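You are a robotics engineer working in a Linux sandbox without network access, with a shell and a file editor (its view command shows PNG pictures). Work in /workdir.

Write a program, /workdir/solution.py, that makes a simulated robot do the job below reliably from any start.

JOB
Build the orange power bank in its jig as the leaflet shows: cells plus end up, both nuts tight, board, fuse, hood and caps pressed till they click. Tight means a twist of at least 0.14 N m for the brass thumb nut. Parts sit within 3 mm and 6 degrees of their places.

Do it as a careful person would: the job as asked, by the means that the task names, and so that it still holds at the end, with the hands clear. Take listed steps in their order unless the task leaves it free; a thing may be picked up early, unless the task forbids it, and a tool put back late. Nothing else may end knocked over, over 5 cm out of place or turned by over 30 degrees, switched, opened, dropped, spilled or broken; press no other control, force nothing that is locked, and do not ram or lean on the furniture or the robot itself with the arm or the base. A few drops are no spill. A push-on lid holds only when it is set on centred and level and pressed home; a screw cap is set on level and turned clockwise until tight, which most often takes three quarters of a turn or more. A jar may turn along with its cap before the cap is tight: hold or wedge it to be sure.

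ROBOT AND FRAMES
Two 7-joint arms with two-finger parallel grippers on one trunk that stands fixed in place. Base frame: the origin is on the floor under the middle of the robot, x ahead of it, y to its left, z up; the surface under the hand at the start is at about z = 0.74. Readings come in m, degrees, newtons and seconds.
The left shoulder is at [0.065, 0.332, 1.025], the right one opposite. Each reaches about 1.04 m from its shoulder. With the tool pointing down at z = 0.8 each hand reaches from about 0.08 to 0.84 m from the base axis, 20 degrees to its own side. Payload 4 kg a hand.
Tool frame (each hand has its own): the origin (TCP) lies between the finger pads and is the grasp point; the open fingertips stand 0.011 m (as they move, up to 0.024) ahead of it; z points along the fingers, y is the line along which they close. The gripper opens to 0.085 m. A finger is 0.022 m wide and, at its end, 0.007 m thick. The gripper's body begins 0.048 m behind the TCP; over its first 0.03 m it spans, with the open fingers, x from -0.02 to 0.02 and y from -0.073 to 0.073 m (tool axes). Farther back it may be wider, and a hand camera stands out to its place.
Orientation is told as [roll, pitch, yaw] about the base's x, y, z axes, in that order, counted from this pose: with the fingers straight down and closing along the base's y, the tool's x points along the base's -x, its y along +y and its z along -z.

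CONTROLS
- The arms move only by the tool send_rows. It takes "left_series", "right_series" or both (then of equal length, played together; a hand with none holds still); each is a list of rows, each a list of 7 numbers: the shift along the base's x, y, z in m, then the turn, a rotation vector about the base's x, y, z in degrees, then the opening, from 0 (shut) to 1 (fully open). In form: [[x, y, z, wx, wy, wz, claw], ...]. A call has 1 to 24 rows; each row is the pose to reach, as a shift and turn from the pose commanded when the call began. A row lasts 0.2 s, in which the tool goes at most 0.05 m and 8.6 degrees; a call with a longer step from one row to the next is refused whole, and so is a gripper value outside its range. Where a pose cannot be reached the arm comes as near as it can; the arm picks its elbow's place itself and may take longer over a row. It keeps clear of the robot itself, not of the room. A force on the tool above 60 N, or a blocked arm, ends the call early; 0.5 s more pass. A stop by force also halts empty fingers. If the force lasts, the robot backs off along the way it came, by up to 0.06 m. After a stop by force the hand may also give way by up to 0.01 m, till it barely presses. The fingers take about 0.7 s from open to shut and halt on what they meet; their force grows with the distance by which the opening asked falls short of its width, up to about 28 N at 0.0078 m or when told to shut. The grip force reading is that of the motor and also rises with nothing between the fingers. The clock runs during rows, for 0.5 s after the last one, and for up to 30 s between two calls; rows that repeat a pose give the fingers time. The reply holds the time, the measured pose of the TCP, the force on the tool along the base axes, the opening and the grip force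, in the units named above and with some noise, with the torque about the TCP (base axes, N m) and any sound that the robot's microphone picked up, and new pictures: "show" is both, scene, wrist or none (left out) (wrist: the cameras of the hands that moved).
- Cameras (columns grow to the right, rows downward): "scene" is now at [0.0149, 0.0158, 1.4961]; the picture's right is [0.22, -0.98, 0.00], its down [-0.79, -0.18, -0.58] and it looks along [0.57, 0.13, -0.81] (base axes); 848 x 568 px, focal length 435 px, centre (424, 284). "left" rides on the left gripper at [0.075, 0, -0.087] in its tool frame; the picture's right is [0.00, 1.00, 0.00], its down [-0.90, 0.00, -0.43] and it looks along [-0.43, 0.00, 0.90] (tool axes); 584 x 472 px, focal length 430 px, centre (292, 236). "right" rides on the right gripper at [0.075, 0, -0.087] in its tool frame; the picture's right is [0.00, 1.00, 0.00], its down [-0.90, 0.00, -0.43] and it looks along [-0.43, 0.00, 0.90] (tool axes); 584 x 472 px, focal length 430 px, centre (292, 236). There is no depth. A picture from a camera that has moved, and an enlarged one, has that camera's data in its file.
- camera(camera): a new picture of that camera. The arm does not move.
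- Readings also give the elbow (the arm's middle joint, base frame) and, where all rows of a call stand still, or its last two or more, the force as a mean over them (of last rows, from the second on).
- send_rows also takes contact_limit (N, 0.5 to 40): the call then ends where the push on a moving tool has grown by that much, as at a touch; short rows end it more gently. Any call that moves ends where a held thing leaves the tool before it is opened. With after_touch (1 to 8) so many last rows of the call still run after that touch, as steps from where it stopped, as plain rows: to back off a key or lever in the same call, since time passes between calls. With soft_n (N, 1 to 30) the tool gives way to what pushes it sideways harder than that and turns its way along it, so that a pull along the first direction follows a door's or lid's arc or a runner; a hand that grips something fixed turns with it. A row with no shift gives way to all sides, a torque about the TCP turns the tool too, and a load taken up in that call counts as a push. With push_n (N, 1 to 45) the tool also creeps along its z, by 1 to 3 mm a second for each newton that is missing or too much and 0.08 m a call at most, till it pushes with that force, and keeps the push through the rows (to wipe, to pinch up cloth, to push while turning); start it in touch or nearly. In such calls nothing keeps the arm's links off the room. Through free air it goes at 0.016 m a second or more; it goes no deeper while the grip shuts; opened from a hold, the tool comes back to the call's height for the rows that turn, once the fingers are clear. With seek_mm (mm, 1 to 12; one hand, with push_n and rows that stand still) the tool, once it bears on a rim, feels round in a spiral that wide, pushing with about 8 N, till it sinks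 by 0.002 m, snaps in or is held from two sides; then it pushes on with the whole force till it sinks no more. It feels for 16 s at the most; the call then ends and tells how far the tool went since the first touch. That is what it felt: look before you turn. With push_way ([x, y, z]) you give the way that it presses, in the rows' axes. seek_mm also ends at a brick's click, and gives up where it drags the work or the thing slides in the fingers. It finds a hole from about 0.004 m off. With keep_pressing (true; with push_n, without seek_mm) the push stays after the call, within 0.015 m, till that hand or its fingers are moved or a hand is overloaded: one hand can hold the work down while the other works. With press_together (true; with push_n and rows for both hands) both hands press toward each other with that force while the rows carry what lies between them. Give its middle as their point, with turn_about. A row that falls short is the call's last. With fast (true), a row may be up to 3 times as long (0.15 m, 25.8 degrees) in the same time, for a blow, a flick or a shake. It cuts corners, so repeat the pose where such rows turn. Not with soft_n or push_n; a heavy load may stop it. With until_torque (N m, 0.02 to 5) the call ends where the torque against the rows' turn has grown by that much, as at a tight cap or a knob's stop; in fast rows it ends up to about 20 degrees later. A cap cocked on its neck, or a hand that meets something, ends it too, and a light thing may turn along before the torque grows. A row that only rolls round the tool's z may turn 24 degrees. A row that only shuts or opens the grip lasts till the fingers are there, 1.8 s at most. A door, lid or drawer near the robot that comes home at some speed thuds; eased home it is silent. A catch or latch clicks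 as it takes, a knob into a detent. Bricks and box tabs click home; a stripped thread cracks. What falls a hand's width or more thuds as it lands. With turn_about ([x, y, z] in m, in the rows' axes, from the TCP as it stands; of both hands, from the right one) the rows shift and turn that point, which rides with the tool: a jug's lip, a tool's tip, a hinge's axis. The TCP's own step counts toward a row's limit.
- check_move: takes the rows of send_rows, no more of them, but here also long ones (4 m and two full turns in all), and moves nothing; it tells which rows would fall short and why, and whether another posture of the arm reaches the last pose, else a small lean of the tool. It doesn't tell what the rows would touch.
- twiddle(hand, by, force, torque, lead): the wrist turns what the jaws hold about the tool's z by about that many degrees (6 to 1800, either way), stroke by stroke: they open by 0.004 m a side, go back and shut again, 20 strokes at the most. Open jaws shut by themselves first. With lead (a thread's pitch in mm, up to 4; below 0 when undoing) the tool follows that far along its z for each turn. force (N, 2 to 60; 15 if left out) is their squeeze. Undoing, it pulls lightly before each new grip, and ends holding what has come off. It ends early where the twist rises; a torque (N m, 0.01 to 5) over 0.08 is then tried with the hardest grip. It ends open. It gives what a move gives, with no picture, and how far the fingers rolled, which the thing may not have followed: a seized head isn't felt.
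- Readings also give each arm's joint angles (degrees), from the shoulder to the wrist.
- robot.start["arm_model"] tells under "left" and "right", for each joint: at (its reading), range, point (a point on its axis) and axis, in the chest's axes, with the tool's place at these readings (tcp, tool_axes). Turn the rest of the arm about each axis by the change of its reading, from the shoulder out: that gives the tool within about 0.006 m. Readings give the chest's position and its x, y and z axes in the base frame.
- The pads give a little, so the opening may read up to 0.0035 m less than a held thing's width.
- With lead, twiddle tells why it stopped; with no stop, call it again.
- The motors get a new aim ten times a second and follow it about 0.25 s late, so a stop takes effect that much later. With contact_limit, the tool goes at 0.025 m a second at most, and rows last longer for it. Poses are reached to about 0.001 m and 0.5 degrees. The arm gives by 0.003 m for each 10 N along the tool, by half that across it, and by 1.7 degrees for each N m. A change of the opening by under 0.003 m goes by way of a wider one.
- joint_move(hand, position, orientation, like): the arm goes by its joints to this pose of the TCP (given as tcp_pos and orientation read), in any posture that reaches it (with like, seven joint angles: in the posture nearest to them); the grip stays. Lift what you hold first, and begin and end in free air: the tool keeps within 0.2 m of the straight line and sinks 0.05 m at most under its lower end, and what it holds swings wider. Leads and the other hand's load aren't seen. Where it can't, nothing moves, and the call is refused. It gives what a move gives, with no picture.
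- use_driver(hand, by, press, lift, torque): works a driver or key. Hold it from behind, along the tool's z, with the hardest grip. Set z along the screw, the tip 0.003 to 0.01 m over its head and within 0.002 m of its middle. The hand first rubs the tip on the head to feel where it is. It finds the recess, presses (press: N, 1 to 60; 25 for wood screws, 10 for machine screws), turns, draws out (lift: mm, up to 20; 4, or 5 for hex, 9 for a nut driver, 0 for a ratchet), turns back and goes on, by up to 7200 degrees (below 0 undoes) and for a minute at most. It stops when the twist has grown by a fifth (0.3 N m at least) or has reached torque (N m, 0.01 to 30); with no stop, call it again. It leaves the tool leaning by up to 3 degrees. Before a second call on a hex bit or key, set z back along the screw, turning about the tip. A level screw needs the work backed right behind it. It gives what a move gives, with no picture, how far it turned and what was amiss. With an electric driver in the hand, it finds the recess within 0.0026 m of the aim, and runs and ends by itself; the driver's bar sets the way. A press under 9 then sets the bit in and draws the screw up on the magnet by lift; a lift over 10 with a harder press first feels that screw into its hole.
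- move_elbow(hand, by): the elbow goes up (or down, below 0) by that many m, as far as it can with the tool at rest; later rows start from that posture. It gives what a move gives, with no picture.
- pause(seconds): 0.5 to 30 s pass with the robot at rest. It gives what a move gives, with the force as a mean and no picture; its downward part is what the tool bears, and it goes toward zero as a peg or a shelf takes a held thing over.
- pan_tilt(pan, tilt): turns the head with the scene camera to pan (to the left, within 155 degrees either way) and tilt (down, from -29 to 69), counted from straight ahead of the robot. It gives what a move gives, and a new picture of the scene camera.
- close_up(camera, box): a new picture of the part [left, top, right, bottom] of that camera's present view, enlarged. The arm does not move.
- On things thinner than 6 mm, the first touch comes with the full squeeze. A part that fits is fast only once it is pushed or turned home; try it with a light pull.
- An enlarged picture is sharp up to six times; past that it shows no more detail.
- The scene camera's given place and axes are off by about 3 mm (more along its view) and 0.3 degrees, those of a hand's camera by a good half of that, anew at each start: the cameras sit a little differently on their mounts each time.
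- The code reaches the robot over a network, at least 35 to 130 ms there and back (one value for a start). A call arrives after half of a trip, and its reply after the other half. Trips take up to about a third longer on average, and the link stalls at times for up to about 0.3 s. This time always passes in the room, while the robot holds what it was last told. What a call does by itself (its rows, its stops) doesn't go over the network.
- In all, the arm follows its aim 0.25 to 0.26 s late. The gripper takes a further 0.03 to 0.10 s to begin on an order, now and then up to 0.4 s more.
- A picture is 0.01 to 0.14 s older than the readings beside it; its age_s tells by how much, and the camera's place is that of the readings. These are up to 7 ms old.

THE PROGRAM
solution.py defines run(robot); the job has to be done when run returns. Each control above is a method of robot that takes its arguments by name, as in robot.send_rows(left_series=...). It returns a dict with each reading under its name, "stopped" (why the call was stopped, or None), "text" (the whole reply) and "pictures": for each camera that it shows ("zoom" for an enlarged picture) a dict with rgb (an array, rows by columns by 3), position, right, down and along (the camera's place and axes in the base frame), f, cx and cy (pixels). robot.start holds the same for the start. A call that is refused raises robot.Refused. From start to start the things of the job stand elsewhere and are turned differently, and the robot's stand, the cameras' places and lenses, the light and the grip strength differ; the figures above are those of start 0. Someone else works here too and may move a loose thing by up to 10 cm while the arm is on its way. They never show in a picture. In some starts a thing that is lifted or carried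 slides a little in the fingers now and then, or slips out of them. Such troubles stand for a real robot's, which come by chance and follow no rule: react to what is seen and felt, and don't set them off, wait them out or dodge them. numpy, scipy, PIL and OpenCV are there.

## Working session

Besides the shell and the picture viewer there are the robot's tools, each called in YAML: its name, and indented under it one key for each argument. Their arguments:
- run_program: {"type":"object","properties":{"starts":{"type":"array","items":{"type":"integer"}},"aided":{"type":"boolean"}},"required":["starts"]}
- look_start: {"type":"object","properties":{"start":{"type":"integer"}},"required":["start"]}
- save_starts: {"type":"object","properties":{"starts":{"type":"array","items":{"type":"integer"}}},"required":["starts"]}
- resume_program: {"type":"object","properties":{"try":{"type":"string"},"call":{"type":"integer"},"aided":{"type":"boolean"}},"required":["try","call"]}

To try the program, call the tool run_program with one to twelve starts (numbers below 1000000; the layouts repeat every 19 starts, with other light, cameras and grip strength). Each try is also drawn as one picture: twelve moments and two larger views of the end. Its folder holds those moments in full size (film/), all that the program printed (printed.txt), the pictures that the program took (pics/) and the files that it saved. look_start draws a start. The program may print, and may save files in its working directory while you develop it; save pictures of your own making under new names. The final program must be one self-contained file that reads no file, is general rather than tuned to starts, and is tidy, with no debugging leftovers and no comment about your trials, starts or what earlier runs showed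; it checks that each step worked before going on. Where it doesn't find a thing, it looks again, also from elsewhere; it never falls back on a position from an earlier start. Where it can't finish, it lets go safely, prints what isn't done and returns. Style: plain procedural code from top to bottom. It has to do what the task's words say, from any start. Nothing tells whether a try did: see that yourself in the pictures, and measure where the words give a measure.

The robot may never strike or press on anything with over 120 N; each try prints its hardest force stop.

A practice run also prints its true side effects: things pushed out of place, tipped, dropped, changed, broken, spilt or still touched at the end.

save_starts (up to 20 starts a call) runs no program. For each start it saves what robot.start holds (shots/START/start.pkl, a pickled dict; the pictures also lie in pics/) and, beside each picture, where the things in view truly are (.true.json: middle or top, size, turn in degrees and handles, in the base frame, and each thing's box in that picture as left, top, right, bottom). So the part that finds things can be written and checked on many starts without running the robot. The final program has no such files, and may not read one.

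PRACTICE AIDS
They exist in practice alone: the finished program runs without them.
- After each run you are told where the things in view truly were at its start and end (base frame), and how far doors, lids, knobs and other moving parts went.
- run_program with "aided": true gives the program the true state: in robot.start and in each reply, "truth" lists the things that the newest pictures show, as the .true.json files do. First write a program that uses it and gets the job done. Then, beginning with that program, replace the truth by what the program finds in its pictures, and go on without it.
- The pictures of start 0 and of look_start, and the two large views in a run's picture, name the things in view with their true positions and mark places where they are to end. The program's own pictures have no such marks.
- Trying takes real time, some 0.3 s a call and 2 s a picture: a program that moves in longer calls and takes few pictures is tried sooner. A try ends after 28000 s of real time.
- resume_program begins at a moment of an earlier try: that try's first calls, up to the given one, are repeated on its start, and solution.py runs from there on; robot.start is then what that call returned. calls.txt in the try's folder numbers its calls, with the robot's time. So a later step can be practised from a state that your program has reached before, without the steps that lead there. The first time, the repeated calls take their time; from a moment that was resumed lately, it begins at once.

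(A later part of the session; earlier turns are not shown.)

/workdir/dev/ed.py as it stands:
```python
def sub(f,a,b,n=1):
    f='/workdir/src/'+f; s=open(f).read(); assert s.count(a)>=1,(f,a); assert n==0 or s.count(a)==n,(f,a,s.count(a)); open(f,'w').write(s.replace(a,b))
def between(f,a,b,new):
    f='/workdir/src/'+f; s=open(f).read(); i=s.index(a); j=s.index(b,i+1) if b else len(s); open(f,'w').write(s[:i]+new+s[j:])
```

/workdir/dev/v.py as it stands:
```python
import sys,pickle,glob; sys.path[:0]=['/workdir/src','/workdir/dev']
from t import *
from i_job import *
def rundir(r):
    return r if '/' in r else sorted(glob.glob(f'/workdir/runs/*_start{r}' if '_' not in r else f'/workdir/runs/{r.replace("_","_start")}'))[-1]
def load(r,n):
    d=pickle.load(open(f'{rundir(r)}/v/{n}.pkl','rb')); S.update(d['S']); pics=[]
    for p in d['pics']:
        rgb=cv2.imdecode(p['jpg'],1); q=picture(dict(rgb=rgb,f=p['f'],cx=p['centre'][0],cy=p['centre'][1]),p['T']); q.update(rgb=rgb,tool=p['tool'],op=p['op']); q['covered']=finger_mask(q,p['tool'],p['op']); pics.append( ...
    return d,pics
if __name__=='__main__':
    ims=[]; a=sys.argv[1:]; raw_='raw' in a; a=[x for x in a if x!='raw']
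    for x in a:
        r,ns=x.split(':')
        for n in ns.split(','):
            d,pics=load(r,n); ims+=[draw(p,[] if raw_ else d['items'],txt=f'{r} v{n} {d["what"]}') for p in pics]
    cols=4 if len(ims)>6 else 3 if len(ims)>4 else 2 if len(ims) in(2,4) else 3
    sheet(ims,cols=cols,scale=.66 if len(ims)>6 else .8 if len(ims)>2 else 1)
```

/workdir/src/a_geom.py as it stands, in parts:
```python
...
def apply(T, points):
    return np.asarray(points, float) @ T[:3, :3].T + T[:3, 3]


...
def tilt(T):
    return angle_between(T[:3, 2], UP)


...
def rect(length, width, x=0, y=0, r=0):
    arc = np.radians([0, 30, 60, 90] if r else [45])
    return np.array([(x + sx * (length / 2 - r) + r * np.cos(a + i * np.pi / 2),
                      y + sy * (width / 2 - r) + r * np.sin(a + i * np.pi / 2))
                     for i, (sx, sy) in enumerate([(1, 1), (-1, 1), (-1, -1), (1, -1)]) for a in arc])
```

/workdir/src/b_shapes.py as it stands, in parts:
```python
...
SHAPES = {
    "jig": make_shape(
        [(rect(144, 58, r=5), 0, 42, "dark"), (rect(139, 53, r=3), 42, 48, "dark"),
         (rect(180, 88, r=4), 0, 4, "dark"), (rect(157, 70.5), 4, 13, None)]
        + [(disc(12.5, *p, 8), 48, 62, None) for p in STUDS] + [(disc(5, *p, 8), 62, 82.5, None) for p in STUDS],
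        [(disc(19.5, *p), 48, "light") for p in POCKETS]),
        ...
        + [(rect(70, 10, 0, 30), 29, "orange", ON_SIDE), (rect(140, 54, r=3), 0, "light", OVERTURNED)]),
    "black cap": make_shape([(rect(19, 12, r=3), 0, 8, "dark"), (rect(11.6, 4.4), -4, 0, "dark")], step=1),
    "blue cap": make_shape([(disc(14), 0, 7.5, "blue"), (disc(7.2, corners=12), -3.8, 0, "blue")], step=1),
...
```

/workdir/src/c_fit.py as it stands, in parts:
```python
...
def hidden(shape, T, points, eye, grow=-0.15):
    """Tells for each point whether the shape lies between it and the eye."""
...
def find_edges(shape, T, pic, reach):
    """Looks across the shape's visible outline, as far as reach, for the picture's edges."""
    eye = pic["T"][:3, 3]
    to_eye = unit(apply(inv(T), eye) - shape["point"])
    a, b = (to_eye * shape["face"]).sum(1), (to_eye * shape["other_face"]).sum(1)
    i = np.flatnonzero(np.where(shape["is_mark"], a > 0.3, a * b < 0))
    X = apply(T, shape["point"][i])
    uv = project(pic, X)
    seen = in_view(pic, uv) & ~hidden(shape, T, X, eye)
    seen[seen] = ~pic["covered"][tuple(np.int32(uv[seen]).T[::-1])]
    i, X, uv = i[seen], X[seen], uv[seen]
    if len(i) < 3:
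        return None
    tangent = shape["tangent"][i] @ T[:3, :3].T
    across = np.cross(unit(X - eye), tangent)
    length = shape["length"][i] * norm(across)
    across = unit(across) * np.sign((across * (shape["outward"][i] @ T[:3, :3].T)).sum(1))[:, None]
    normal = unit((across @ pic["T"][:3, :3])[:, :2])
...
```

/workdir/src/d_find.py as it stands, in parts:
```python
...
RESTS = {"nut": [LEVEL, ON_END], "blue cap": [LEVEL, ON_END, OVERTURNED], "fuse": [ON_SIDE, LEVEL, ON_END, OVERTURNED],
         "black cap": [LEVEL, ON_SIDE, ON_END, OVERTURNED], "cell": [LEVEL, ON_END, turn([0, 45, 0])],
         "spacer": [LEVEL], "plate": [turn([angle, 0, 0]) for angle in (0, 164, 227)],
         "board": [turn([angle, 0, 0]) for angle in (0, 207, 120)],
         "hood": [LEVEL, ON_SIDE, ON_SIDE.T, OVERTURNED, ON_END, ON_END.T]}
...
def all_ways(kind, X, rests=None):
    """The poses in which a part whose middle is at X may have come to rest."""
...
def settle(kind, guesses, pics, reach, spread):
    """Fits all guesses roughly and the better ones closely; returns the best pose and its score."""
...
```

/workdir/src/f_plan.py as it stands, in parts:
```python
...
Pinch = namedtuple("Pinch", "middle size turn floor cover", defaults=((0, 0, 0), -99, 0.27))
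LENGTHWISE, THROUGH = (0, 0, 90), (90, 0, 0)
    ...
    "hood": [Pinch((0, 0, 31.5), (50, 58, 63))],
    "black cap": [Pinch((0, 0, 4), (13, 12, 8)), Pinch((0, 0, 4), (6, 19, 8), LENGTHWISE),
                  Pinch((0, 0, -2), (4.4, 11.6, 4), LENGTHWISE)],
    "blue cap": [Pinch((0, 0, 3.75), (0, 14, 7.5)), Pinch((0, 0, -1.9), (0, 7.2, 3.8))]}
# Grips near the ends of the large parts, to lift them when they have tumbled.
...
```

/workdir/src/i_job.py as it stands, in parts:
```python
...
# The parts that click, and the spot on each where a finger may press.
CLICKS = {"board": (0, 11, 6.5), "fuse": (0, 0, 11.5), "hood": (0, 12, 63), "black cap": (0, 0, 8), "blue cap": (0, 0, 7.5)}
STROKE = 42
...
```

View /tmp/a.png

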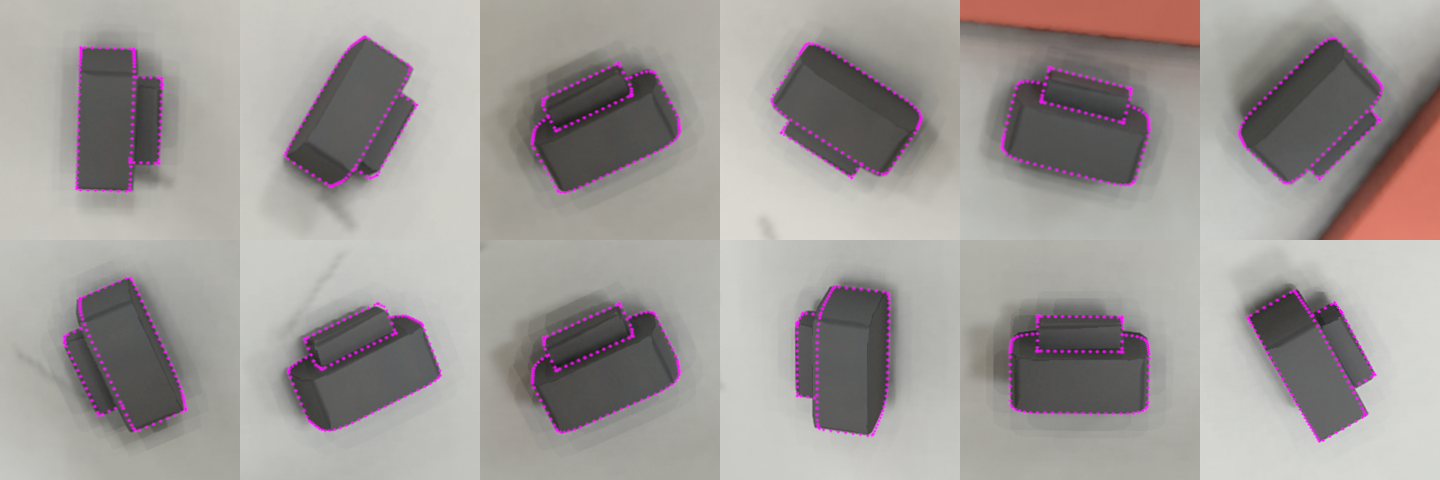

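```bash
cd /workdir/dev; python - <<'E'
from ed import *
sub('b_shapes.py','[(rect(19, 12, r=3), 0, 8, "dark"), (rect(11.6, 4.4), -4, 0, "dark")]','[(rect(19, 12, r=3.3), 0, 7.4, "dark"), (rect(11.6, 3.2), -4, 0, "dark")]')
sub('c_fit.py','''    seen[seen] = ~pic["covered"]''','''    if not shape["marks"] and len(set(shape["key"])) == 1:  # A shape of one colour shows no edges against itself.
        seen &= ~hidden(shape, T, X, 2 * apply(T, shape["middle"]) - eye)
    seen[seen] = ~pic["covered"]''')
between('f_plan.py','    "black cap": [Pinch','    "blue cap": [Pinch','''    "black cap": [Pinch((0, 0, 3.7), (12.5, 12, 7.4)), Pinch((0, 0, 3.7), (5.5, 19, 7.4), LENGTHWISE),
                  Pinch((0, 0, -2), (3.2, 11.6, 4), LENGTHWISE)],
''')
sub('i_job.py','"black cap": (0, 0, 8)','"black cap": (0, 0, 7.4)')
E
cat > p6.py <<'E'
from v import *
keep=pickle.load(open('sv/caps.pkl','rb')); K='black cap'
SIDE=[19,20,21,22,24,25,26,27,29,30,38,39,40,41,42,43,47,48,51,52,53,54,62,63,64,65,66,67,68]
for i in range(int(sys.argv[1]),69,2):
    if 55<=i<=60: continue
    d,pics=load(*keep[i]); T=d['items'][0][1]; X=apply(T,SHAPES[K]['middle'])+[1,-1,1]; out=[]
    for r in RESTS[K]:
        k=RESTS[K]; RESTS[K]=[r]; out.append(settle(K,all_ways(K,X),pics,4,(8,8,8,20,20,20))); RESTS[K]=k
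    P,s=settle(K,all_ways(K,X),pics,4,(8,8,8,20,20,20))
    ok=(tilt(P)>60)==(i in SIDE); up=max([s for P,s in out if tilt(P)<45]+[0]); sd=max([s for P,s in out if tilt(P)>=45]+[0])
    print(f"{i}{'S' if i in SIDE else 'U'}{'' if ok else ' WRONG'} {s:.2f} u{up:.2f} s{sd:.2f}",end='; ')
E
export OMP_NUM_THREADS=1 OPENBLAS_NUM_THREADS=1; (python p6.py 0 > /tmp/o1 2>&1 & python p6.py 1 > /tmp/o2 2>&1; wait); cat /tmp/o1 /tmp/o2
```

```text
0U 0.72 u0.72 s0.62; 2U 0.86 u0.86 s0.74; 4U 0.73 u0.73 s0.63; 6U 0.73 u0.73 s0.63; 8U 0.79 u0.79 s0.68; 10U 0.72 u0.72 s0.62; 12U 0.74 u0.74 s0.64; 14U 0.72 u0.72 s0.62; 16U 0.59 u0.59 s0.48; 18U 0.79 u0.79 s0.68; 20S 0.69 u0.55 s0.69; 22S 0.53 u0.44 s0.53; 24S 0.66 u0.52 s0.66; 26S 0.71 u0.60 s0.71; 28U 0.77 u0.77 s0.66; 30S 0.68 u0.60 s0.68; 32U 0.76 u0.76 s0.66; 34U 0.72 u0.72 s0.62; 36U 0.73 u0.73 s0.62; 38S WRONG 0.52 u0.52 s0.50; 40S 0.66 u0.51 s0.66; 42S 0.49 u0.41 s0.49; 44U 0.75 u0.75 s0.70; 46U 0.63 u0.63 s0.54; 48S 0.69 u0.58 s0.69; 50U 0.84 u0.84 s0.72; 52S 0.53 u0.43 s0.53; 54S 0.67 u0.58 s0.67; 62S 0.53 u0.51 s0.53; 64S 0.51 u0.49 s0.51; 66S 0.55 u0.45 s0.55; 68S 0.65 u0.61 s0.65; 1U 0.84 u0.84 s0.72; 3U 0.85 u0.85 s0.73; 5U 0.84 u0.84 s0.72; 7U 0.78 u0.78 s0.67; 9U 0.59 u0.59 s0.51; 11U 0.81 u0.81 s0.70; 13U 0.78 u0.78 s0.67; 15U 0.80 u0.80 s0.69; 17U 0.80 u0.80 s0.68; 19S WRONG 0.40 u0.40 s0.40; 21S 0.55 u0.45 s0.55; 23U 0.67 u0.67 s0.58; 25S 0.66 u0.54 s0.66; 27S 0.51 u0.41 s0.51; 29S 0.62 u0.58 s0.62; 31U 0.78 u0.78 s0.67; 33U 0.77 u0.77 s0.66; 35U 0.70 u0.70 s0.60; 37U 0.76 u0.76 s0.65; 39S 0.64 u0.57 s0.64; 41S 0.64 u0.59 s0.64; 43S 0.64 u0.55 s0.66; 45U 0.47 u0.47 s0.41; 47S 0.56 u0.45 s0.56; 49U 0.72 u0.72 s0.62; 51S 0.62 u0.58 s0.62; 53S 0.73 u0.49 s0.73; 61U 0.87 u0.87 s0.75; 63S 0.53 u0.46 s0.53; 65S 0.53 u0.49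 s0.53; 67S 0.67 u0.61 s0.67; 
```

```bash
cd /workdir; ls; ls src dev; wc -l src/*.py; cat build.py
```

```text
build.py
dev
pics
runs
shots
solution.py
src
start0
dev:
__pycache__
b2.py
base.py
cal0.npy
data
ed.py
g.py
k1.py
kin.py
l1.py
lg.sh
m1.py
m2.py
m3.py
m4.py
m5.py
m6.py
m7.py
meas.py
mot.py
p1.py
p2.py
p3.py
p4.py
p5.py
p6.py
par.sh
sheet.py
survey.py
sv
sv.py
t.py
t1.py
t10.py
t2.py
t3.py
t4.py
t5.py
t6.py
t7.py
t8.py
t9.py
tri.py
v.py
vis.py
x1.py

src:
__pycache__
a_geom.py
b_shapes.py
c2_grip.py
c3_map.py
c_fit.py
d_find.py
e_move.py
f_plan.py
g_survey.py
h_handle.py
i_job.py
z_dev.py
   89 src/a_geom.py
   75 src/b_shapes.py
   50 src/c2_grip.py
   59 src/c3_map.py
  108 src/c_fit.py
  267 src/d_find.py
  223 src/e_move.py
  177 src/f_plan.py
  156 src/g_survey.py
  182 src/h_handle.py
  198 src/i_job.py
  129 src/z_dev.py
 1713 total
import sys,glob,re
final='final' in sys.argv
out=[]
for f in sorted(glob.glob('/workdir/src/[a-y]*.py')):
    ls=open(f).read().rstrip('\n').split('\n')
    ls=[l for l in ls if not re.match(r'from [a-z]\d?_\w+ import \*',l)]
    if final: ls=[l[4:] if l.startswith('#fin') else l for l in ls if not l.endswith('#dev')]
    out.append('\n'.join(ls))
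s='\n\n\n'.join(out)+'\n'
if not final:
    s+=open('/workdir/src/z_dev.py').read()
    for a in sys.argv[1:]:
        if '=' in a: s+=a+'\n'
open('/workdir/solution.py','w').write(s); compile(s,'s','exec'); print(len(s.split('\n')),'lines')
```

```bash
cd /workdir; cat src/a_geom.py src/b_shapes.py
```

```text
"""Build the orange power bank in its jig.

Lengths are in mm and angles in degrees. A pose is a 4 x 4 matrix. The jig and the parts have
their x axis along the long side, y toward the back and z up. The left hand does all the fitting;
the right hand fetches what lies too far off and turns upright what lies on its side.
"""
from collections import namedtuple
from contextlib import suppress
from functools import lru_cache
from itertools import islice, product

import cv2
import numpy as np
from scipy.optimize import least_squares
from scipy.spatial.distance import cdist
from scipy.spatial.transform import Rotation

S = {}
UP = np.array([0.0, 0, 1])
DOWN = np.diag([-1.0, 1, -1])


# ---------------------------------------------------------------- geometry

def turn(vector):
    return cv2.Rodrigues(np.radians(np.asarray(vector, float)))[0]


LEVEL, ON_SIDE, ON_END, OVERTURNED = np.eye(3), turn([90, 0, 0]), turn([0, 90, 0]), turn([180, 0, 0])


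def turn_between(A, B):
    return np.degrees(Rotation.from_matrix(B[:3, :3] @ A[:3, :3].T).as_rotvec())


def frame(origin=(0, 0, 0), R=np.eye(3)):
    T = np.eye(4)
    T[:3, :3], T[:3, 3] = R, origin
    return T


def spun(angle):
    return frame(R=turn(angle * UP))


def shifted(T, by):
    return frame(T[:3, 3] + by, T[:3, :3])


def inv(T):
    return frame(-T[:3, :3].T @ T[:3, 3], T[:3, :3].T)


def apply(T, points):
    return np.asarray(points, float) @ T[:3, :3].T + T[:3, 3]


def norm(v):
    return np.linalg.norm(v, axis=-1)


def unit(v):
    return v / (norm(v)[..., None] + 1e-12)


def angle_between(a, b):
    return np.degrees(np.arccos(np.clip(unit(a) @ unit(b), -1, 1)))


def heading(v):
    return np.degrees(np.arctan2(v[1], v[0]))


def tilt(T):
    return angle_between(T[:3, 2], UP)


def disc(diameter, x=0, y=0, corners=24):
    a = np.arange(corners) * 2 * np.pi / corners
    return np.c_[x + diameter / 2 * np.cos(a), y + diameter / 2 * np.sin(a)]


def rect(length, width, x=0, y=0, r=0):
    arc = np.radians([0, 30, 60, 90] if r else [45])
    return np.array([(x + sx * (length / 2 - r) + r * np.cos(a + i * np.pi / 2),
                      y + sy * (width / 2 - r) + r * np.sin(a + i * np.pi / 2))
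                     for i, (sx, sy) in enumerate([(1, 1), (-1, 1), (-1, -1), (1, -1)]) for a in arc])


from a_geom import *  #dev
# ---------------------------------------------------------------- shapes

def make_shape(solids, marks=(), step=2.0):
    """A solid is (outline, bottom, top, shade that is stronger inside it than around it).
    A mark is (outline, height, shade that is stronger around it than inside), and for a face other
    than the top one also the turn that takes it there."""
    edges, hulls, planes = [], [], []

    def add_edge(a, b, face, other_face, outward, key, is_mark):
        n = max(1, round(norm(b - a) / step))
        for s in (np.arange(n) + 0.5) / n:
            edges.append((a + s * (b - a), unit(b - a), face, other_face, outward, key, is_mark, norm(b - a) / n))

    for outline, bottom, top, key in solids:
        low, high = (np.c_[outline, np.full(len(outline), z)] for z in (bottom, top))
        side = unit(np.cross(np.roll(low, -1, 0) - low, UP))
        hulls.append(np.r_[low, high])
        planes.append((np.r_[side, [UP, -UP]], np.r_[(side * low).sum(1), top, -bottom]))
        for i in range(len(low) if key else 0):
            add_edge(high[i - 1], high[i], side[i - 1], UP, side[i - 1] + UP, key, False)
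            add_edge(low[i - 1], low[i], side[i - 1], -UP, side[i - 1] - UP, key, False)
            add_edge(low[i], high[i], side[i - 1], side[i], side[i - 1] + side[i], key, False)
    for outline, z, key, *face in marks:
        R = face[0] if face else LEVEL
        ring = np.c_[outline, np.full(len(outline), z)] @ R.T
        for a, b in zip(ring, np.roll(ring, -1, 0)):
            add_edge(a, b, R[:, 2], -R[:, 2], np.cross(R[:, 2], b - a), key, True)
    names = "point", "tangent", "face", "other_face", "outward", "key", "is_mark", "length"
    shape = {name: np.array(column) for name, column in zip(names, zip(*edges))}
    corners = np.vstack(hulls)
    shape.update(solids=solids, marks=marks, hulls=hulls, planes=planes, corners=corners,
                 middle=(corners.min(0) + corners.max(0)) / 2, size=norm(np.ptp(corners, axis=0)))
    return shape


POCKETS = [(x, y) for y in (12, -12) for x in (-36, -12, 12, 36)]
STUDS = [(-57, 9), (57, 9)]
PEGS = [(-34, 8), (34, 8)]
PORTS = [(-24, -8), (24, -8)]

SHAPES = {
    "jig": make_shape(
        [(rect(144, 58, r=5), 0, 42, "dark"), (rect(139, 53, r=3), 42, 48, "dark"),
         (rect(180, 88, r=4), 0, 4, "dark"), (rect(157, 70.5), 4, 13, None)]
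        + [(disc(12.5, *p, 8), 48, 62, None) for p in STUDS] + [(disc(5, *p, 8), 62, 82.5, None) for p in STUDS],
        [(disc(19.5, *p), 48, "light") for p in POCKETS]),
    "rack": make_shape([(rect(150, 74, r=4), 0, 20, "dark")], step=3),
    "bar": make_shape([(rect(160, 26, r=3), 0, 11, "dark")], step=3),
    "pad": make_shape([(rect(118, 55, r=4), 0, 8, "red")], step=3),
    "cell": make_shape([(disc(18.3), 0, 64.5, "teal")], [(disc(14), 64.5, "teal")]),
    "spacer": make_shape(
        [(rect(132, 49, r=4), 0, 11, "light")],
        [(disc(19.5, *p), 11, "light") for p in POCKETS] + [(disc(6.4, *p), 11, "light") for p in STUDS]),
    "plate": make_shape(
        [(rect(132, 46, r=3), 0, 1.6, "red"), (rect(30, 14, 0, -7), 1.6, 9, "not red")]
        + [(disc(8, *p, 6), 1.6, 10, None) for p in PEGS] + [(disc(4, *p, 6), 10, 15.5, None) for p in PEGS],
        [(disc(6.4, *p), 1.6, "red") for p in STUDS] + [(disc(6.4, x, -y), 0, "red", OVERTURNED) for x, y in STUDS]),
    "nut": make_shape([(disc(19.6), 0, 10, "yellow")], [(disc(6.6), 10, "any")], 1.5),
    "board": make_shape(
        [(rect(84, 40, r=2), 0, 1.6, "blue"), (rect(23, 9, 0, 11), 1.6, 6.5, "not blue"),
         (rect(8, 8, 0, -8), 1.6, 6, "not blue"), (disc(4, 0, -8, 6), 6, 15, None)]
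        + [(rect(14, 6.8, *p), 1.6, 16.6, "not blue") for p in PORTS],
        [(disc(5.2, *p), 1.6, "blue") for p in PEGS] + [(disc(5.2, x, -y), 0, "blue", OVERTURNED) for x, y in PEGS], 1.5),
    "fuse": make_shape(
        [(rect(19, 5.5), 0, 11.5, "yellow")] + [(rect(4.4, 0.8, x), -4.5, 0, "any") for x in (-4.6, 4.6)], step=1),
    "hood": make_shape(
        [(rect(144, 58, r=5), 0, 63, "orange")],
        [(rect(12.6, 5.6, *p), 63, "light") for p in PORTS] + [(disc(8.5, 0, -8), 63, "light")]
        + [(rect(70, 10, 0, 30), 29, "orange", ON_SIDE), (rect(140, 54, r=3), 0, "light", OVERTURNED)]),
    "black cap": make_shape([(rect(19, 12, r=3.3), 0, 7.4, "dark"), (rect(11.6, 3.2), -4, 0, "dark")], step=1),
    "blue cap": make_shape([(disc(14), 0, 7.5, "blue"), (disc(7.2, corners=12), -3.8, 0, "blue")], step=1),
}
```

```bash
cd /workdir; cat src/c_fit.py src/c2_grip.py src/c3_map.py
```

```text
from b_shapes import *  #dev
# ---------------------------------------------------------------- fitting shapes to pictures

SHADES = {"light": (0.33, 0.33, 0.33), "dark": (-0.33, -0.33, -0.33), "any": (0.33, 0.33, 0.33),
          "teal": (-1, 0.8, 0.2), "red": (1, -0.7, -0.3), "not red": (-1, 0.7, 0.3), "blue": (-1, 0, 1),
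          "not blue": (1, 0, -1), "yellow": (0.5, 0.5, -1), "orange": (1, 0, -1)}


def project(pic, points):
    d = apply(inv(pic["T"]), points)
    return d[..., :2] / np.maximum(d[..., 2:], 1) * pic["f"] + pic["centre"]


def in_view(pic, uv, border=4):
    return ((uv > border) & (uv < np.array(pic["log"].shape[1::-1]) - border)).all(-1)


def sample(image, uv):
    uv = (uv - 0.5).astype(np.float32)
    return cv2.remap(image, uv[..., 0], uv[..., 1], cv2.INTER_LINEAR, borderMode=cv2.BORDER_REPLICATE)


def hidden(shape, T, points, eye, grow=-0.15):
    """Tells for each point whether the shape lies between it and the eye."""
    points, eye = apply(inv(T), points), apply(inv(T), eye)
    hit = np.zeros(len(points), bool)
    for normals, offsets in shape["planes"]:
        t = (offsets + grow - points @ normals.T) / ((rate := (eye - points) @ normals.T) + 1e-9)
        hit |= np.maximum(np.where(rate < 0, t, 0).max(1), 0) < np.where(rate >= 0, t, 1).min(1)
    return hit


def silhouette(pic, shape, T, grow=0.0):
    mask = np.zeros(pic["log"].shape[:2], np.uint8)
    for hull in shape["hulls"]:
        outline = cv2.convexHull(np.int32(project(pic, apply(T, hull))))
        cv2.fillConvexPoly(mask, outline, 1)
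        width = 2 * grow * pic["f"] / norm(apply(T, hull.mean(0)) - pic["T"][:3, 3])
        cv2.polylines(mask, [outline], True, 1, int(np.clip(width, 1, 200)))
    return mask > 0


def find_edges(shape, T, pic, reach):
    """Looks across the shape's visible outline, as far as reach, for the picture's edges."""
    eye = pic["T"][:3, 3]
    to_eye = unit(apply(inv(T), eye) - shape["point"])
    a, b = (to_eye * shape["face"]).sum(1), (to_eye * shape["other_face"]).sum(1)
    i = np.flatnonzero(np.where(shape["is_mark"], a > 0.3, a * b < 0))
    X = apply(T, shape["point"][i])
    uv = project(pic, X)
    seen = in_view(pic, uv) & ~hidden(shape, T, X, eye)
    if not shape["marks"] and len(set(shape["key"])) == 1:  # A shape of one colour shows no edges against itself.
        seen &= ~hidden(shape, T, X, 2 * apply(T, shape["middle"]) - eye)
    seen[seen] = ~pic["covered"][tuple(np.int32(uv[seen]).T[::-1])]
    i, X, uv = i[seen], X[seen], uv[seen]
    if len(i) < 3:
        return None
    tangent = shape["tangent"][i] @ T[:3, :3].T
    across = np.cross(unit(X - eye), tangent)
    length = shape["length"][i] * norm(across)
    across = unit(across) * np.sign((across * (shape["outward"][i] @ T[:3, :3].T)).sum(1))[:, None]
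    normal = unit((across @ pic["T"][:3, :3])[:, :2])
    scale = ((project(pic, X + 0.1 * across) - uv) * normal).sum(1) * 10 + 1e-6
    span = max(reach * scale.mean(), 2.5)
    pitch = max(span / 16, 0.5)
    gap = int(np.ceil(max(1.5, 0.15 * scale.mean()) / pitch))
    steps = np.arange(-round(span / pitch) - gap, round(span / pitch) + gap + 1) * pitch
    line, aside = uv[:, None] + steps[:, None] * normal[:, None], normal[:, None, ::-1] * (1.5, -1.5)
    colours = sum(sample(pic["log"], line + s * aside) for s in (-1, 0, 1)) / 3
    keys = np.where((shape["key"][i] == "red") & (to_eye[i, 2] < 0), "any", shape["key"][i])  # The plate is bare metal below.
    profile = (colours * np.array([SHADES[key] for key in keys])[:, None]).sum(2)
    drop, at = profile[:, :-2 * gap] - profile[:, 2 * gap:], steps[gap:-gap]
    drop = np.where((keys == "any")[:, None], np.abs(drop), drop)
    best = np.argmax(np.minimum(drop, 0.3 + 0.3 * drop) * np.exp(-0.7 * (at / span) ** 2), 1)
    near = np.clip(best[:, None] + np.arange(-gap, gap + 1), 0, len(at) - 1)
    mass = np.take_along_axis(drop, near, 1)
    strength = mass.max(1)
    mass = np.maximum(mass - 0.5 * strength[:, None], 1e-6)
    offset = (mass * at[near]).sum(1) / mass.sum(1)
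    return dict(index=i, X=X, across=across, error=offset / scale, scale=scale, length=length, normal=normal,
                uv=uv + offset[:, None] * normal, weight=length * np.clip(strength / 0.1 - 0.4, 0, 1))


def fit(shape, T, pics, reaches, spread=(30, 30, 30, 30, 30, 30), guess=None, axes=np.eye(3)):
    """Draws the pose onto the edges in the pictures. The spread tells how far it is likely to be
    shifted along and turned about the axes from the guess. Returns the pose and the share of
    the outline that was found."""
    guess = T if guess is None else guess
    basis = np.kron(np.eye(2), axes)
    prior = basis @ np.diag(1 / np.square(spread)) @ basis.T
    for reach in reaches:
        found = [e for pic in pics if (e := find_edges(shape, T, pic, reach))]
        if not found:
            return T, 0.0
        e = {key: np.concatenate([each[key] for each in found]) for key in found[0]}
        centre = apply(T, shape["middle"])
        J = np.c_[e["across"], np.radians(np.cross(e["X"] - centre, e["across"]))]
        drift = np.r_[centre - apply(guess, shape["middle"]), turn_between(guess, T)]
        noise, rest = np.maximum(reach / 4, 0.35 / e["scale"]), e["error"] / 2
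        for _ in range(4):
            w = e["weight"] / (noise ** 2 + rest ** 2) / 10
            step = np.linalg.solve(J.T * w @ J + prior, J.T * w @ e["error"] - prior @ drift)
            rest = e["error"] - J @ step
        T = frame(centre + step[:3], turn(step[3:])) @ shifted(T, -centre)
    agreed = e["weight"] * np.exp(-(rest / (reach / 2 + 0.7 / e["scale"])) ** 2)
    return T, agreed.sum() / (e["length"].sum() + 10)


from c_fit import *  #dev
# ---------------------------------------------------------------- the gripper

MOUNT = frame([75, 0, -87], np.array([[0, 1, 0], [-0.9026, 0, -0.4305], [-0.4305, 0, 0.9026]]).T)


def fingertip(width):
    """How far the fingertips stand ahead of the TCP at this opening."""
    return np.sqrt(57.5 ** 2 - (width / 2 - 5.5) ** 2) - 33


def lattice(x, y, z):
    return np.stack(np.meshgrid(x, y, z), -1).reshape(-1, 3)


def finger(width, opening):
    """Points on the pad, its backing and the links of one finger, between two openings."""
    tip, y = fingertip(width), opening / 2
    across = np.linspace(width / 2, y + 6.5, 2 + int((opening - width + 13) / 8))
    pad = np.r_[lattice(np.linspace(-11, 11, 7), across, [tip]), lattice([-11, 11], across, tip - np.r_[3, 7, 12, 19, 28])]
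    backing = lattice([-7, -2.5, 2.5, 7], [y + 10, y + 13.5], [tip - 6, tip - 14, tip - 24])
    links = np.r_[lattice([-20, -10, 0, 10, 20], [width / 2, y + 8, y + 16], [tip - 38, tip - 48]),
                  lattice([-12, 0, 12], [y + 24], [tip - 34]), lattice([-14, 0, 14], [y + 33], [tip - 45])]
    return pad, backing, links


@lru_cache
def gripper(width, opening):
    """Points on the two fingertips, and points on the rest of the hand and the wrist."""
    pad, backing, links = finger(width, opening)
    half = np.r_[links, lattice([-16, 0, 16], np.linspace(opening / 2 + 33, 64 + opening / 8, 3)[1:], [-52, -66, -85]),
                 lattice([-20, -7, 7, 20], [0, 12, 24], [-48]), lattice([60, 72, 85, 97], [0, 12, 24], [-68, -113]),
                 lattice([97], [0, 12, 24], [-83, -98]), lattice([-28, -41, -54], [0, 12, 24], [-68, -120])]
    rings = [np.c_[disc(d, corners=16), np.full(16, z)] for d, z in ((76, -72), (80, -110), (90, -160), (96, -230), (110, -310))]
    tips = np.r_[pad, backing]
    return np.r_[tips, tips * (1, -1, 1)], np.vstack([half, half * (1, -1, 1), *rings])


def finger_mask(pic, tool, opening):
    """Where the hand's own fingers stand in its camera's picture."""
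    mask = np.zeros(pic["log"].shape[:2], np.uint8)
    pad, backing, links = finger(opening, opening)
    for piece in (np.r_[pad, pad - 12 * UP], np.r_[backing, links, links - 20 * UP]):
        for side in (1, -1):
            outline = cv2.convexHull(np.int32(np.clip(project(pic, apply(tool, piece * (1, side, 1))), -9000, 9000)))
            cv2.fillConvexPoly(mask, outline, 1)
            cv2.polylines(mask, [outline], True, 1, int(pic["f"] / 60))
    return mask > 0


from c2_grip import *  #dev
# ---------------------------------------------------------------- the bench as a map of heights

WALL = -335
LEAFLET_SLOPE = np.tan(np.radians(60))
MAP = np.stack(np.meshgrid(np.arange(-360, 480), np.arange(-340, 520)), -1)


def on_bench(T):
    return inv(S["bench"]) @ T


def middle_of(thing):
    return apply(thing["T"], SHAPES[thing["kind"]]["middle"])


def corners_of(thing):
    return apply(on_bench(thing["T"]), SHAPES[thing["kind"]]["corners"])


def leaflet_foot():
    """The leaflet leans back from a line that lies behind all the things on the bench."""
    return max([205] + [(corners_of(thing) @ [0, 1, -1 / LEAFLET_SLOPE]).max() + 3 for thing in S["things"]])


def relief(without=None, room=True):
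    """The heights of the known things, mm by mm, and with room those of the wall and the leaflet."""
    heights = np.zeros(MAP.shape[:2], np.float32)
    if room:
        heights[:] = np.where(MAP[..., 0] < WALL, 2000, np.maximum(MAP[..., 1] - leaflet_foot(), 0) * LEAFLET_SLOPE)
    for thing in (thing for thing in S["things"] if thing is not without):
        shape, T = SHAPES[thing["kind"]], on_bench(thing["T"])
        for hull, (normals, offsets) in zip(shape["hulls"], shape["planes"]):
            outline = np.maximum(np.int32(apply(T, hull)[:, :2] - MAP[0, 0]), 0)
            window = np.s_[outline[:, 1].min():outline[:, 1].max() + 2, outline[:, 0].min():outline[:, 0].max() + 2]
            normals = normals @ T[:3, :3].T + 1e-9
            z = (offsets + normals @ T[:3, 3] - MAP[window] @ normals[:, :2].T) / normals[:, 2]
            top, bottom = z[..., normals[:, 2] > 0].min(-1), z[..., normals[:, 2] < 0].max(-1)
            heights[window] = np.maximum(heights[window], np.where(top > bottom, top, 0))
    return heights


def widened(heights, by):
    return cv2.dilate(heights, cv2.getStructuringElement(cv2.MORPH_ELLIPSE, (2 * by + 1, 2 * by + 1)))


def height_at(heights, points):
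    x, y = (np.clip(np.int32(points[..., i] + (0.5 - MAP[0, 0, i])), 0, MAP.shape[1 - i] - 1) for i in (0, 1))
    return heights[y, x]


def gap(heights, points):
    """How far the points, given against the bench, stay above the heights."""
    return (points[..., 2] - height_at(heights, points)).min(-1)


def sight_blocked(heights, X, eye):
    return gap(heights, apply(inv(S["bench"]), X + np.arange(10, 150, 3)[:, None] * unit(eye - X))) < 0
```

```bash
cd /workdir; cat src/d_find.py
```

```text
from c3_map import *  #dev
# ---------------------------------------------------------------- finding things

# Ranges of lightness and saturation (logarithms against the bench top) and of hue.
COLOURS = {
    "jig": [(-3, -0.55), (0, 0.17), (0, 360)], "hood": [(-1.2, 0.4), (0.45, 2), (75, 97)],
    "cell": [(-1.6, 0.3), (0.2, 2), (175, 218)], "rack": [(-1, -0.3), (0.035, 0.2), (240, 320)],
    "bar": [(-0.6, -0.12), (0.035, 0.16), (250, 320)], "pad": [(-1, 0), (0.5, 2), (15, 55)],
    "plate": [(-1.5, -0.3), (0.4, 2), (15, 48)], "board": [(-1.3, 0.1), (0.2, 2), (240, 288)],
    "spacer": [(0.07, 1), (0, 0.11), (0, 360)], "nut": [(-1.2, 0.7), (0.15, 1.1), (96, 135)],
    "fuse": [(-1, 0.5), (0.35, 2), (99, 130)], "blue cap": [(-1.1, 0.3), (0.22, 2), (238, 280)],
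    "black cap": [(-3, -0.85), (0, 0.17), (0, 360)], "bare metal": [(-0.6, -0.08), (0.035, 0.13), (60, 100)]}
COUNT = {"cell": 8, "nut": 2, "black cap": 2}
FIXTURES = ("jig", "rack", "bar", "pad")
SMALL = ("fuse", "nut", "blue cap", "black cap")
ROUND = ("cell", "nut", "blue cap")
MISTAKEN_FOR = {"jig": ("rack", "bar", "black cap"), "rack": ("bar", "black cap"), "bar": ("black cap",),
                "pad": ("plate",), "hood": ("pad", "plate", "fuse", "nut", "black cap"),
                "cell": ("cell", "nut", "black cap"), "plate": ("fuse", "nut", "black cap"),
                "board": ("blue cap", "black cap")}
# The ways in which a part may come to rest, the usual ones first.
RESTS = {"nut": [LEVEL, ON_END], "blue cap": [LEVEL, ON_END, OVERTURNED], "fuse": [ON_SIDE, LEVEL, ON_END, OVERTURNED],
         "black cap": [LEVEL, ON_SIDE, ON_END, OVERTURNED], "cell": [LEVEL, ON_END, turn([0, 45, 0])],
         "spacer": [LEVEL], "plate": [turn([angle, 0, 0]) for angle in (0, 164, 227)],
         "board": [turn([angle, 0, 0]) for angle in (0, 207, 120)],
         "hood": [LEVEL, ON_SIDE, ON_SIDE.T, OVERTURNED, ON_END, ON_END.T]}
STILL = [0.01] * 6
PITCH = 1.5
BENCH = np.stack(np.meshgrid(np.arange(-335, 405, PITCH), np.arange(-315, 235, PITCH)), -1)


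def bench_colour(pics):
    pixels = np.vstack([pic["log"][::4, ::4][~pic["covered"][::4, ::4]] for pic in pics])
    low, high = np.percentile(pixels.mean(1), [45, 95])
    return np.median(pixels[(pixels.mean(1) >= low) & (pixels.mean(1) <= high)], 0)


def coloured(pic, kind, T):
    """The pixels that have the colour of this kind of thing in this pose."""
    colour = "bare metal" if kind == "plate" and tilt(T) > 90 else kind
    if "masks" not in pic:
        log = pic["log"] - S["ground"]
        pixels = log[::4, ::4][~pic["covered"][::4, ::4]]
        bare = (np.ptp(pixels, axis=1) < 0.08) & (np.abs(pixels.mean(1)) < 0.3)
        log -= np.median(pixels[bare], 0) if bare.mean() > 0.1 else 0
        red, green = log[..., 0] - log[..., 1], log[..., 1] - log[..., 2]
        tint = np.dstack([log.mean(2), np.hypot(red, green), (np.degrees(np.arctan2(green, red)) + 30) % 360])
        masks = {name: cv2.inRange(tint, *map(tuple, np.transpose(ranges).tolist())) > 0 for name, ranges in COLOURS.items()}
        masks["nut"] |= tint[..., 0] > 0.33
        pic["masks"] = sum(np.uint16(mask) << i for i, mask in enumerate(masks.values()))
    return pic["masks"] & (1 << list(COLOURS).index(colour)) > 0


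def stencil(shape, T):
    """The view from above: the body counts for, its holes and its surroundings against."""
    half = int(shape["size"] / 2 / PITCH) + 6
    body, holes = np.zeros((2, 2 * half + 1, 2 * half + 1), np.uint8)
    cv2.fillConvexPoly(body, cv2.convexHull(np.int32(np.round(apply(T, shape["hulls"][0])[:, :2] / PITCH + half))), 1)
    marks = shape["marks"] if tilt(T) < 1 and shape is not SHAPES["jig"] else ()
    for outline in (mark[0] for mark in marks if len(mark) == 3):
        ring = outline.mean(0) + 0.8 * (outline - outline.mean(0))
        cv2.fillConvexPoly(holes, np.int32(np.round(ring @ T[:2, :2].T / PITCH + T[:2, 3] / PITCH + half)), 1)
    around = cv2.dilate(body, np.ones((9, 9))) > cv2.dilate(body, np.ones((3, 3)))
    against = around + 3.0 * holes
    return np.float32((body > holes) / (body > holes).sum() - against / against.sum())


def resting(kind, R, x=0.0, y=0.0):
    """The pose, against the bench, of a thing that rests there with this turn."""
    shape = SHAPES[kind]
    return frame([*([x, y] - (R @ shape["middle"])[:2]), -(shape["corners"] @ R[2]).min()], R)


def spots(kind, rest, pics, count, heights):
    """The likeliest poses of this kind of thing on these heights, judged by its colour and outline as seen from above."""
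    shape, small = SHAPES[kind], kind in SMALL
    ground = height_at(heights, BENCH)
    points = apply(S["bench"], np.dstack([BENCH, ground + apply(resting(kind, rest), shape["hulls"][0])[:, 2].max()]))
    total, most, seen = np.zeros((3, *ground.shape), np.float32)
    for pic in pics:
        blind = pic["covered"].copy()
        for thing in S["things"]:
            if kind in MISTAKEN_FOR.get(thing["kind"], ()) or thing["kind"] in SMALL:
                blind |= silhouette(pic, SHAPES[thing["kind"]], thing["T"], 2)
        uv = project(pic, points)
        shown = in_view(pic, uv) & (sample(np.float32(blind), uv) == 0)
        layer = sample(np.float32(coloured(pic, kind, rest)), uv) * shown
        if small:
            _, label, stats, _ = cv2.connectedComponentsWithStats(np.uint8(layer > 0.5))
            layer[stats[label, cv2.CC_STAT_AREA] * PITCH ** 2 > 1300] = 0
        total, most, seen = total + layer, np.maximum(most, layer), seen + shown
    plan = total / np.maximum(seen, 1)
    plan = (plan + most) / 2 if small else plan
    yaws = [0] if kind in ROUND and rest is LEVEL else np.arange(0, 180, 30 if small else 7.5)
    poses = [resting(kind, turn(yaw * UP) @ rest) for yaw in yaws]
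    scores = np.array([cv2.filter2D(plan, -1, stencil(shape, T)) for T in poses])
    best, found = scores.max(0), []
    floor = max(0.17, 0.35 * best.max())
    while len(found) < count and best.max() > floor:
        at = np.unravel_index(best.argmax(), best.shape)
        found.append(S["bench"] @ shifted(poses[scores[:, at[0], at[1]].argmax()], [*BENCH[at], ground[at]]))
        best[norm(BENCH - BENCH[at]) < min(shape["size"] / 3, 40) + 6 * small - 9 * (kind == "cell")] = 0
    return found


def match(kind, T, pics):
    """How well the colours in the pictures bear out this pose, from 0 to 1."""
    shape, shared, joint = SHAPES[kind], 0, 30
    for pic in pics:
        mask, body, rim = coloured(pic, kind, T), silhouette(pic, shape, T), silhouette(pic, shape, T, 4)
        shared += (mask & body & ~pic["covered"]).sum()
        joint += ((mask & rim | body) & ~pic["covered"]).sum()
    return shared / joint


def rise(kind, T):
    return apply(on_bench(T), SHAPES[kind]["corners"])[:, 2].min()


def lifted(kind, T):
    """The pose, raised if it reaches into the bench."""
    return shifted(T, -min(rise(kind, T), 0) * UP)


def all_ways(kind, X, rests=None):
    """The poses in which a part whose middle is at X may have come to rest."""
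    turns = []
    for rest in RESTS[kind][:rests]:
        span = 360 if abs(rest[2, 2]) < 0.99 else 1 if kind in ROUND else 180 if kind in SMALL else 360
        turns += [turn(yaw * UP) @ rest for yaw in range(0, span, 30 if kind in SMALL else 15)]
    return [lifted(kind, frame(X - R @ SHAPES[kind]["middle"], R)) for R in turns]


def variants(kind, T, rests=None):
    """The poses that a thing may have which, seen from afar, seems to have this one."""
    middle = apply(T, SHAPES[kind]["middle"])
    if kind in SMALL:
        return all_ways(kind, middle, rests)
    alike = kind in FIXTURES or kind == "cell" and tilt(T) < 20
    return [T] if alike else [T, frame(middle) @ spun(180) @ shifted(T, -middle)]


def levelled(kind, T, pics):
    """Sets a thing down on the bench, or at least level, unless the pictures speak against that."""
    shape = SHAPES[kind]
    axis, middle = np.abs(T[2, :3]).argmax(), apply(T, shape["middle"])
    lean = np.degrees(np.cross(T[:3, axis] * np.sign(T[2, axis]), UP))
    flat = frame(middle, turn(lean)) @ shifted(T, -middle)
    share, height = fit(shape, T, pics, [0.7], STILL)[1], rise(kind, flat)
    options = [(shifted(flat, -height * UP), 0.2)] * int(height < (1.5 if kind == "cell" else 3.5)) + [(flat, 2)]
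    for guess, leeway in options if norm(lean) < (16 if kind in SMALL + ROUND else 9) else ():
        P = fit(shape, guess, pics, (1.5, 1, 0.7), (2, 2, leeway, 0.01, 0.01, 10))[0]
        if fit(shape, P, pics, [0.7], STILL)[1] > 0.8 * share:
            return lifted(kind, P)
    return T if kind in SMALL else lifted(kind, T)


def shows_plus(T, pic):
    """Tells whether the end that is on top in this pose of a cell bears the plus pole's button."""
    rings = apply(T, [np.c_[disc(diameter), np.full(24, 64.5)] for diameter in np.arange(4, 11.5, 0.5)])
    return np.median(np.ptp(sample(pic["log"], project(pic, rings)).mean(2), axis=0)) > 0.09


def settle(kind, guesses, pics, reach, spread):
    """Fits all guesses roughly and the better ones closely; returns the best pose and its score."""
    shape, results = SHAPES[kind], []
    rough = [(*fit(shape, T, pics, (reach, reach * 0.6, reach * 0.35), spread), T) for T in guesses]
    reaches = [r for r in (5, 3, 2, 1.5, 1, 0.7) if r < max(reach * 0.4, 1.1)]
    for T, _, guess in sorted(rough, key=lambda r: -r[1])[:6]:
        T, share = fit(shape, T, pics, reaches, spread, guess)
        usual = tilt(T) > 60 if kind == "fuse" else tilt(T) < 40 or kind in ("hood", "plate")
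        results.append((T, share * match(kind, T, pics) ** (1 if kind in SMALL else 0.5) * (1 if usual else 0.86)))
    return max(results, key=lambda r: r[1])


def best_views(kind, T, pics, heights, count=4):
    """The pictures that show this place best. Seen from straight above, brass only glares."""
    X, rated = apply(T, SHAPES[kind]["middle"]), []
    for pic in pics:
        uv, eye = project(pic, X), pic["T"][:3, 3]
        if in_view(pic, uv, 12 if kind in SMALL else -20):
            column, row = np.clip(np.int32(uv), 0, np.array(pic["covered"].shape[::-1]) - 1)
            hindered = pic["covered"][row, column] or sight_blocked(heights, X, eye)
            glares = kind == "nut" and angle_between(eye - X, UP) < 14
            if not (hindered and kind in SMALL):
                rated.append((norm(uv - pic["centre"]) / pic["f"] + hindered + 2 * glares, pic))
    rated.sort(key=lambda r: r[0])
    return [pic for i, (cost, pic) in enumerate(rated[:count]) if cost < 2 or i == 0]


def missing(kind):
    return COUNT.get(kind, 1) - sum(thing["kind"] == kind for thing in S["things"])


def forget(thing):
    S["things"] = [other for other in S["things"] if other is not thing]


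def loose(kind=None):
    return [thing for thing in S["things"] if not thing["fixed"] and kind in (None, thing["kind"])]


def candidates(kind, rest, pics, ground, spread):
    """The things of this kind that the pictures may show, resting like this on the ground's heights."""
    found, heights = [], relief(room=False)
    for seed in spots(kind, rest, pics, missing(kind) + 3, ground) if missing(kind) else ():
        views = best_views(kind, seed, pics, heights, 3 if kind in SMALL else 4)
        guesses = variants(kind, seed, 2 if kind in ("fuse", "black cap") else 1)
        T, score = settle(kind, guesses, views, 4 if kind in SMALL + ROUND else 12, spread)
        doubts = sum(kind == other and norm(T[:3, 3] - X) < 12 for other, X in S["mistaken"])
        found.append(dict(kind=kind, T=T, score=score * 0.6 ** doubts * (0.7 if len(views) < 2 else 1), fixed=kind in FIXTURES))
        S.setdefault("dbg", []).append((kind, T, score, match(kind, T, views)))  #dev
    return found


def admit(found, least):
    for new in sorted(found, key=lambda thing: -thing["score"]):
        taken = [norm(middle_of(new) - middle_of(t)) < 12 for t in S["things"] if t["kind"] in SMALL + ROUND]
        if new["score"] > least and missing(new["kind"]) and not any(taken):
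            S["things"].append(new)


def take_stock(pics):
    """Drops the known things that have gone, and adds the missing ones that the pictures show:
    first the large ones as they usually stand, then those that have tumbled, then the small ones."""
    for thing in loose():
        views = best_views(thing["kind"], thing["T"], pics, relief(thing, False))
        if len(views) > 1 and max(match(thing["kind"], thing["T"], [pic]) for pic in views) < 0.2:
            forget(thing)
    bare, standing = np.zeros(MAP.shape[:2]), (20, 20, 1, 1, 1, 20)
    for kind in ("hood", "cell", "rack", "bar", "pad", "plate", "board", "spacer"):
        admit(candidates(kind, LEVEL, pics, bare, standing if kind in FIXTURES + ("hood", "cell") else (20, 20, 5, 6, 6, 20)), 0.2)
    for kind in filter(missing, ("hood", "cell", "plate", "board", "spacer")):
        grounds = bare, widened(relief(room=False), int(SHAPES[kind]["size"] / 8))
        admit([new for rest in RESTS[kind] for ground in grounds for new in candidates(kind, rest, pics, ground, [15] * 6)], 0.15)
    heights = relief(room=False)
    admit([new for kind in SMALL for new in candidates(kind, RESTS[kind][0], pics, heights, standing)], 0.12)


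def calibrate(pics, jig, doubt):
    """Finds how a hand's camera sits on its mount, and the jig's pose, from the cell pockets."""
    pockets = make_shape([(rect(1, 1), 0, 1, None)], SHAPES["jig"]["marks"])
    starts = [shifted(jig, doubt * np.array([x, y, 0])) for x in (-1, 0, 1) for y in (-1, 0, 1)]
    jig = max((fit(pockets, T, pics, (6, 4, 3), (20, 20, 1, 0.01, 0.01, 5)) for T in starts), key=lambda r: r[1])[0]
    jig = frame([*jig[:2, 3], starts[0][2, 3]]) @ spun(heading(jig[:, 0]))
    spread = np.array([2, 2, 2, 0.2, 0.2, 0.2, 5, 5, 0.5, 1e-3, 1e-3, 2, 0.2])

    def nudge(x):
        return frame(x[:3], turn(x[3:6]))

    def misfit(x):
        errors = []
        for pic, e in found:
            uv = project({**pic, "T": pic["T"] @ nudge(x)}, apply(jig @ nudge(x[6:]), pockets["point"][e["index"]]))
            error = ((uv - e["uv"]) * e["normal"]).sum(1) / e["scale"] + x[12]
            errors.append(error / np.hypot(1, 3 * error / reach) * np.sqrt(e["weight"] / e["length"]))
        return np.concatenate([*errors, x / spread])

    x = np.zeros(13)
    for reach in (4, 3, 2, 1.5, 1, 0.7):
        found = [(pic, e) for pic in pics
                 if (e := find_edges(pockets, jig @ nudge(x[6:]), {**pic, "T": pic["T"] @ nudge(x)}, reach))]
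        x = least_squares(misfit, x, x_scale=spread).x
    S["cal"] = x  #dev
    pics = [{**pic, "T": pic["T"] @ nudge(x)} for pic in pics]
    return nudge(x), jig @ nudge(x[6:]), fit(pockets, jig @ nudge(x[6:]), pics, [1], STILL)[1]
```

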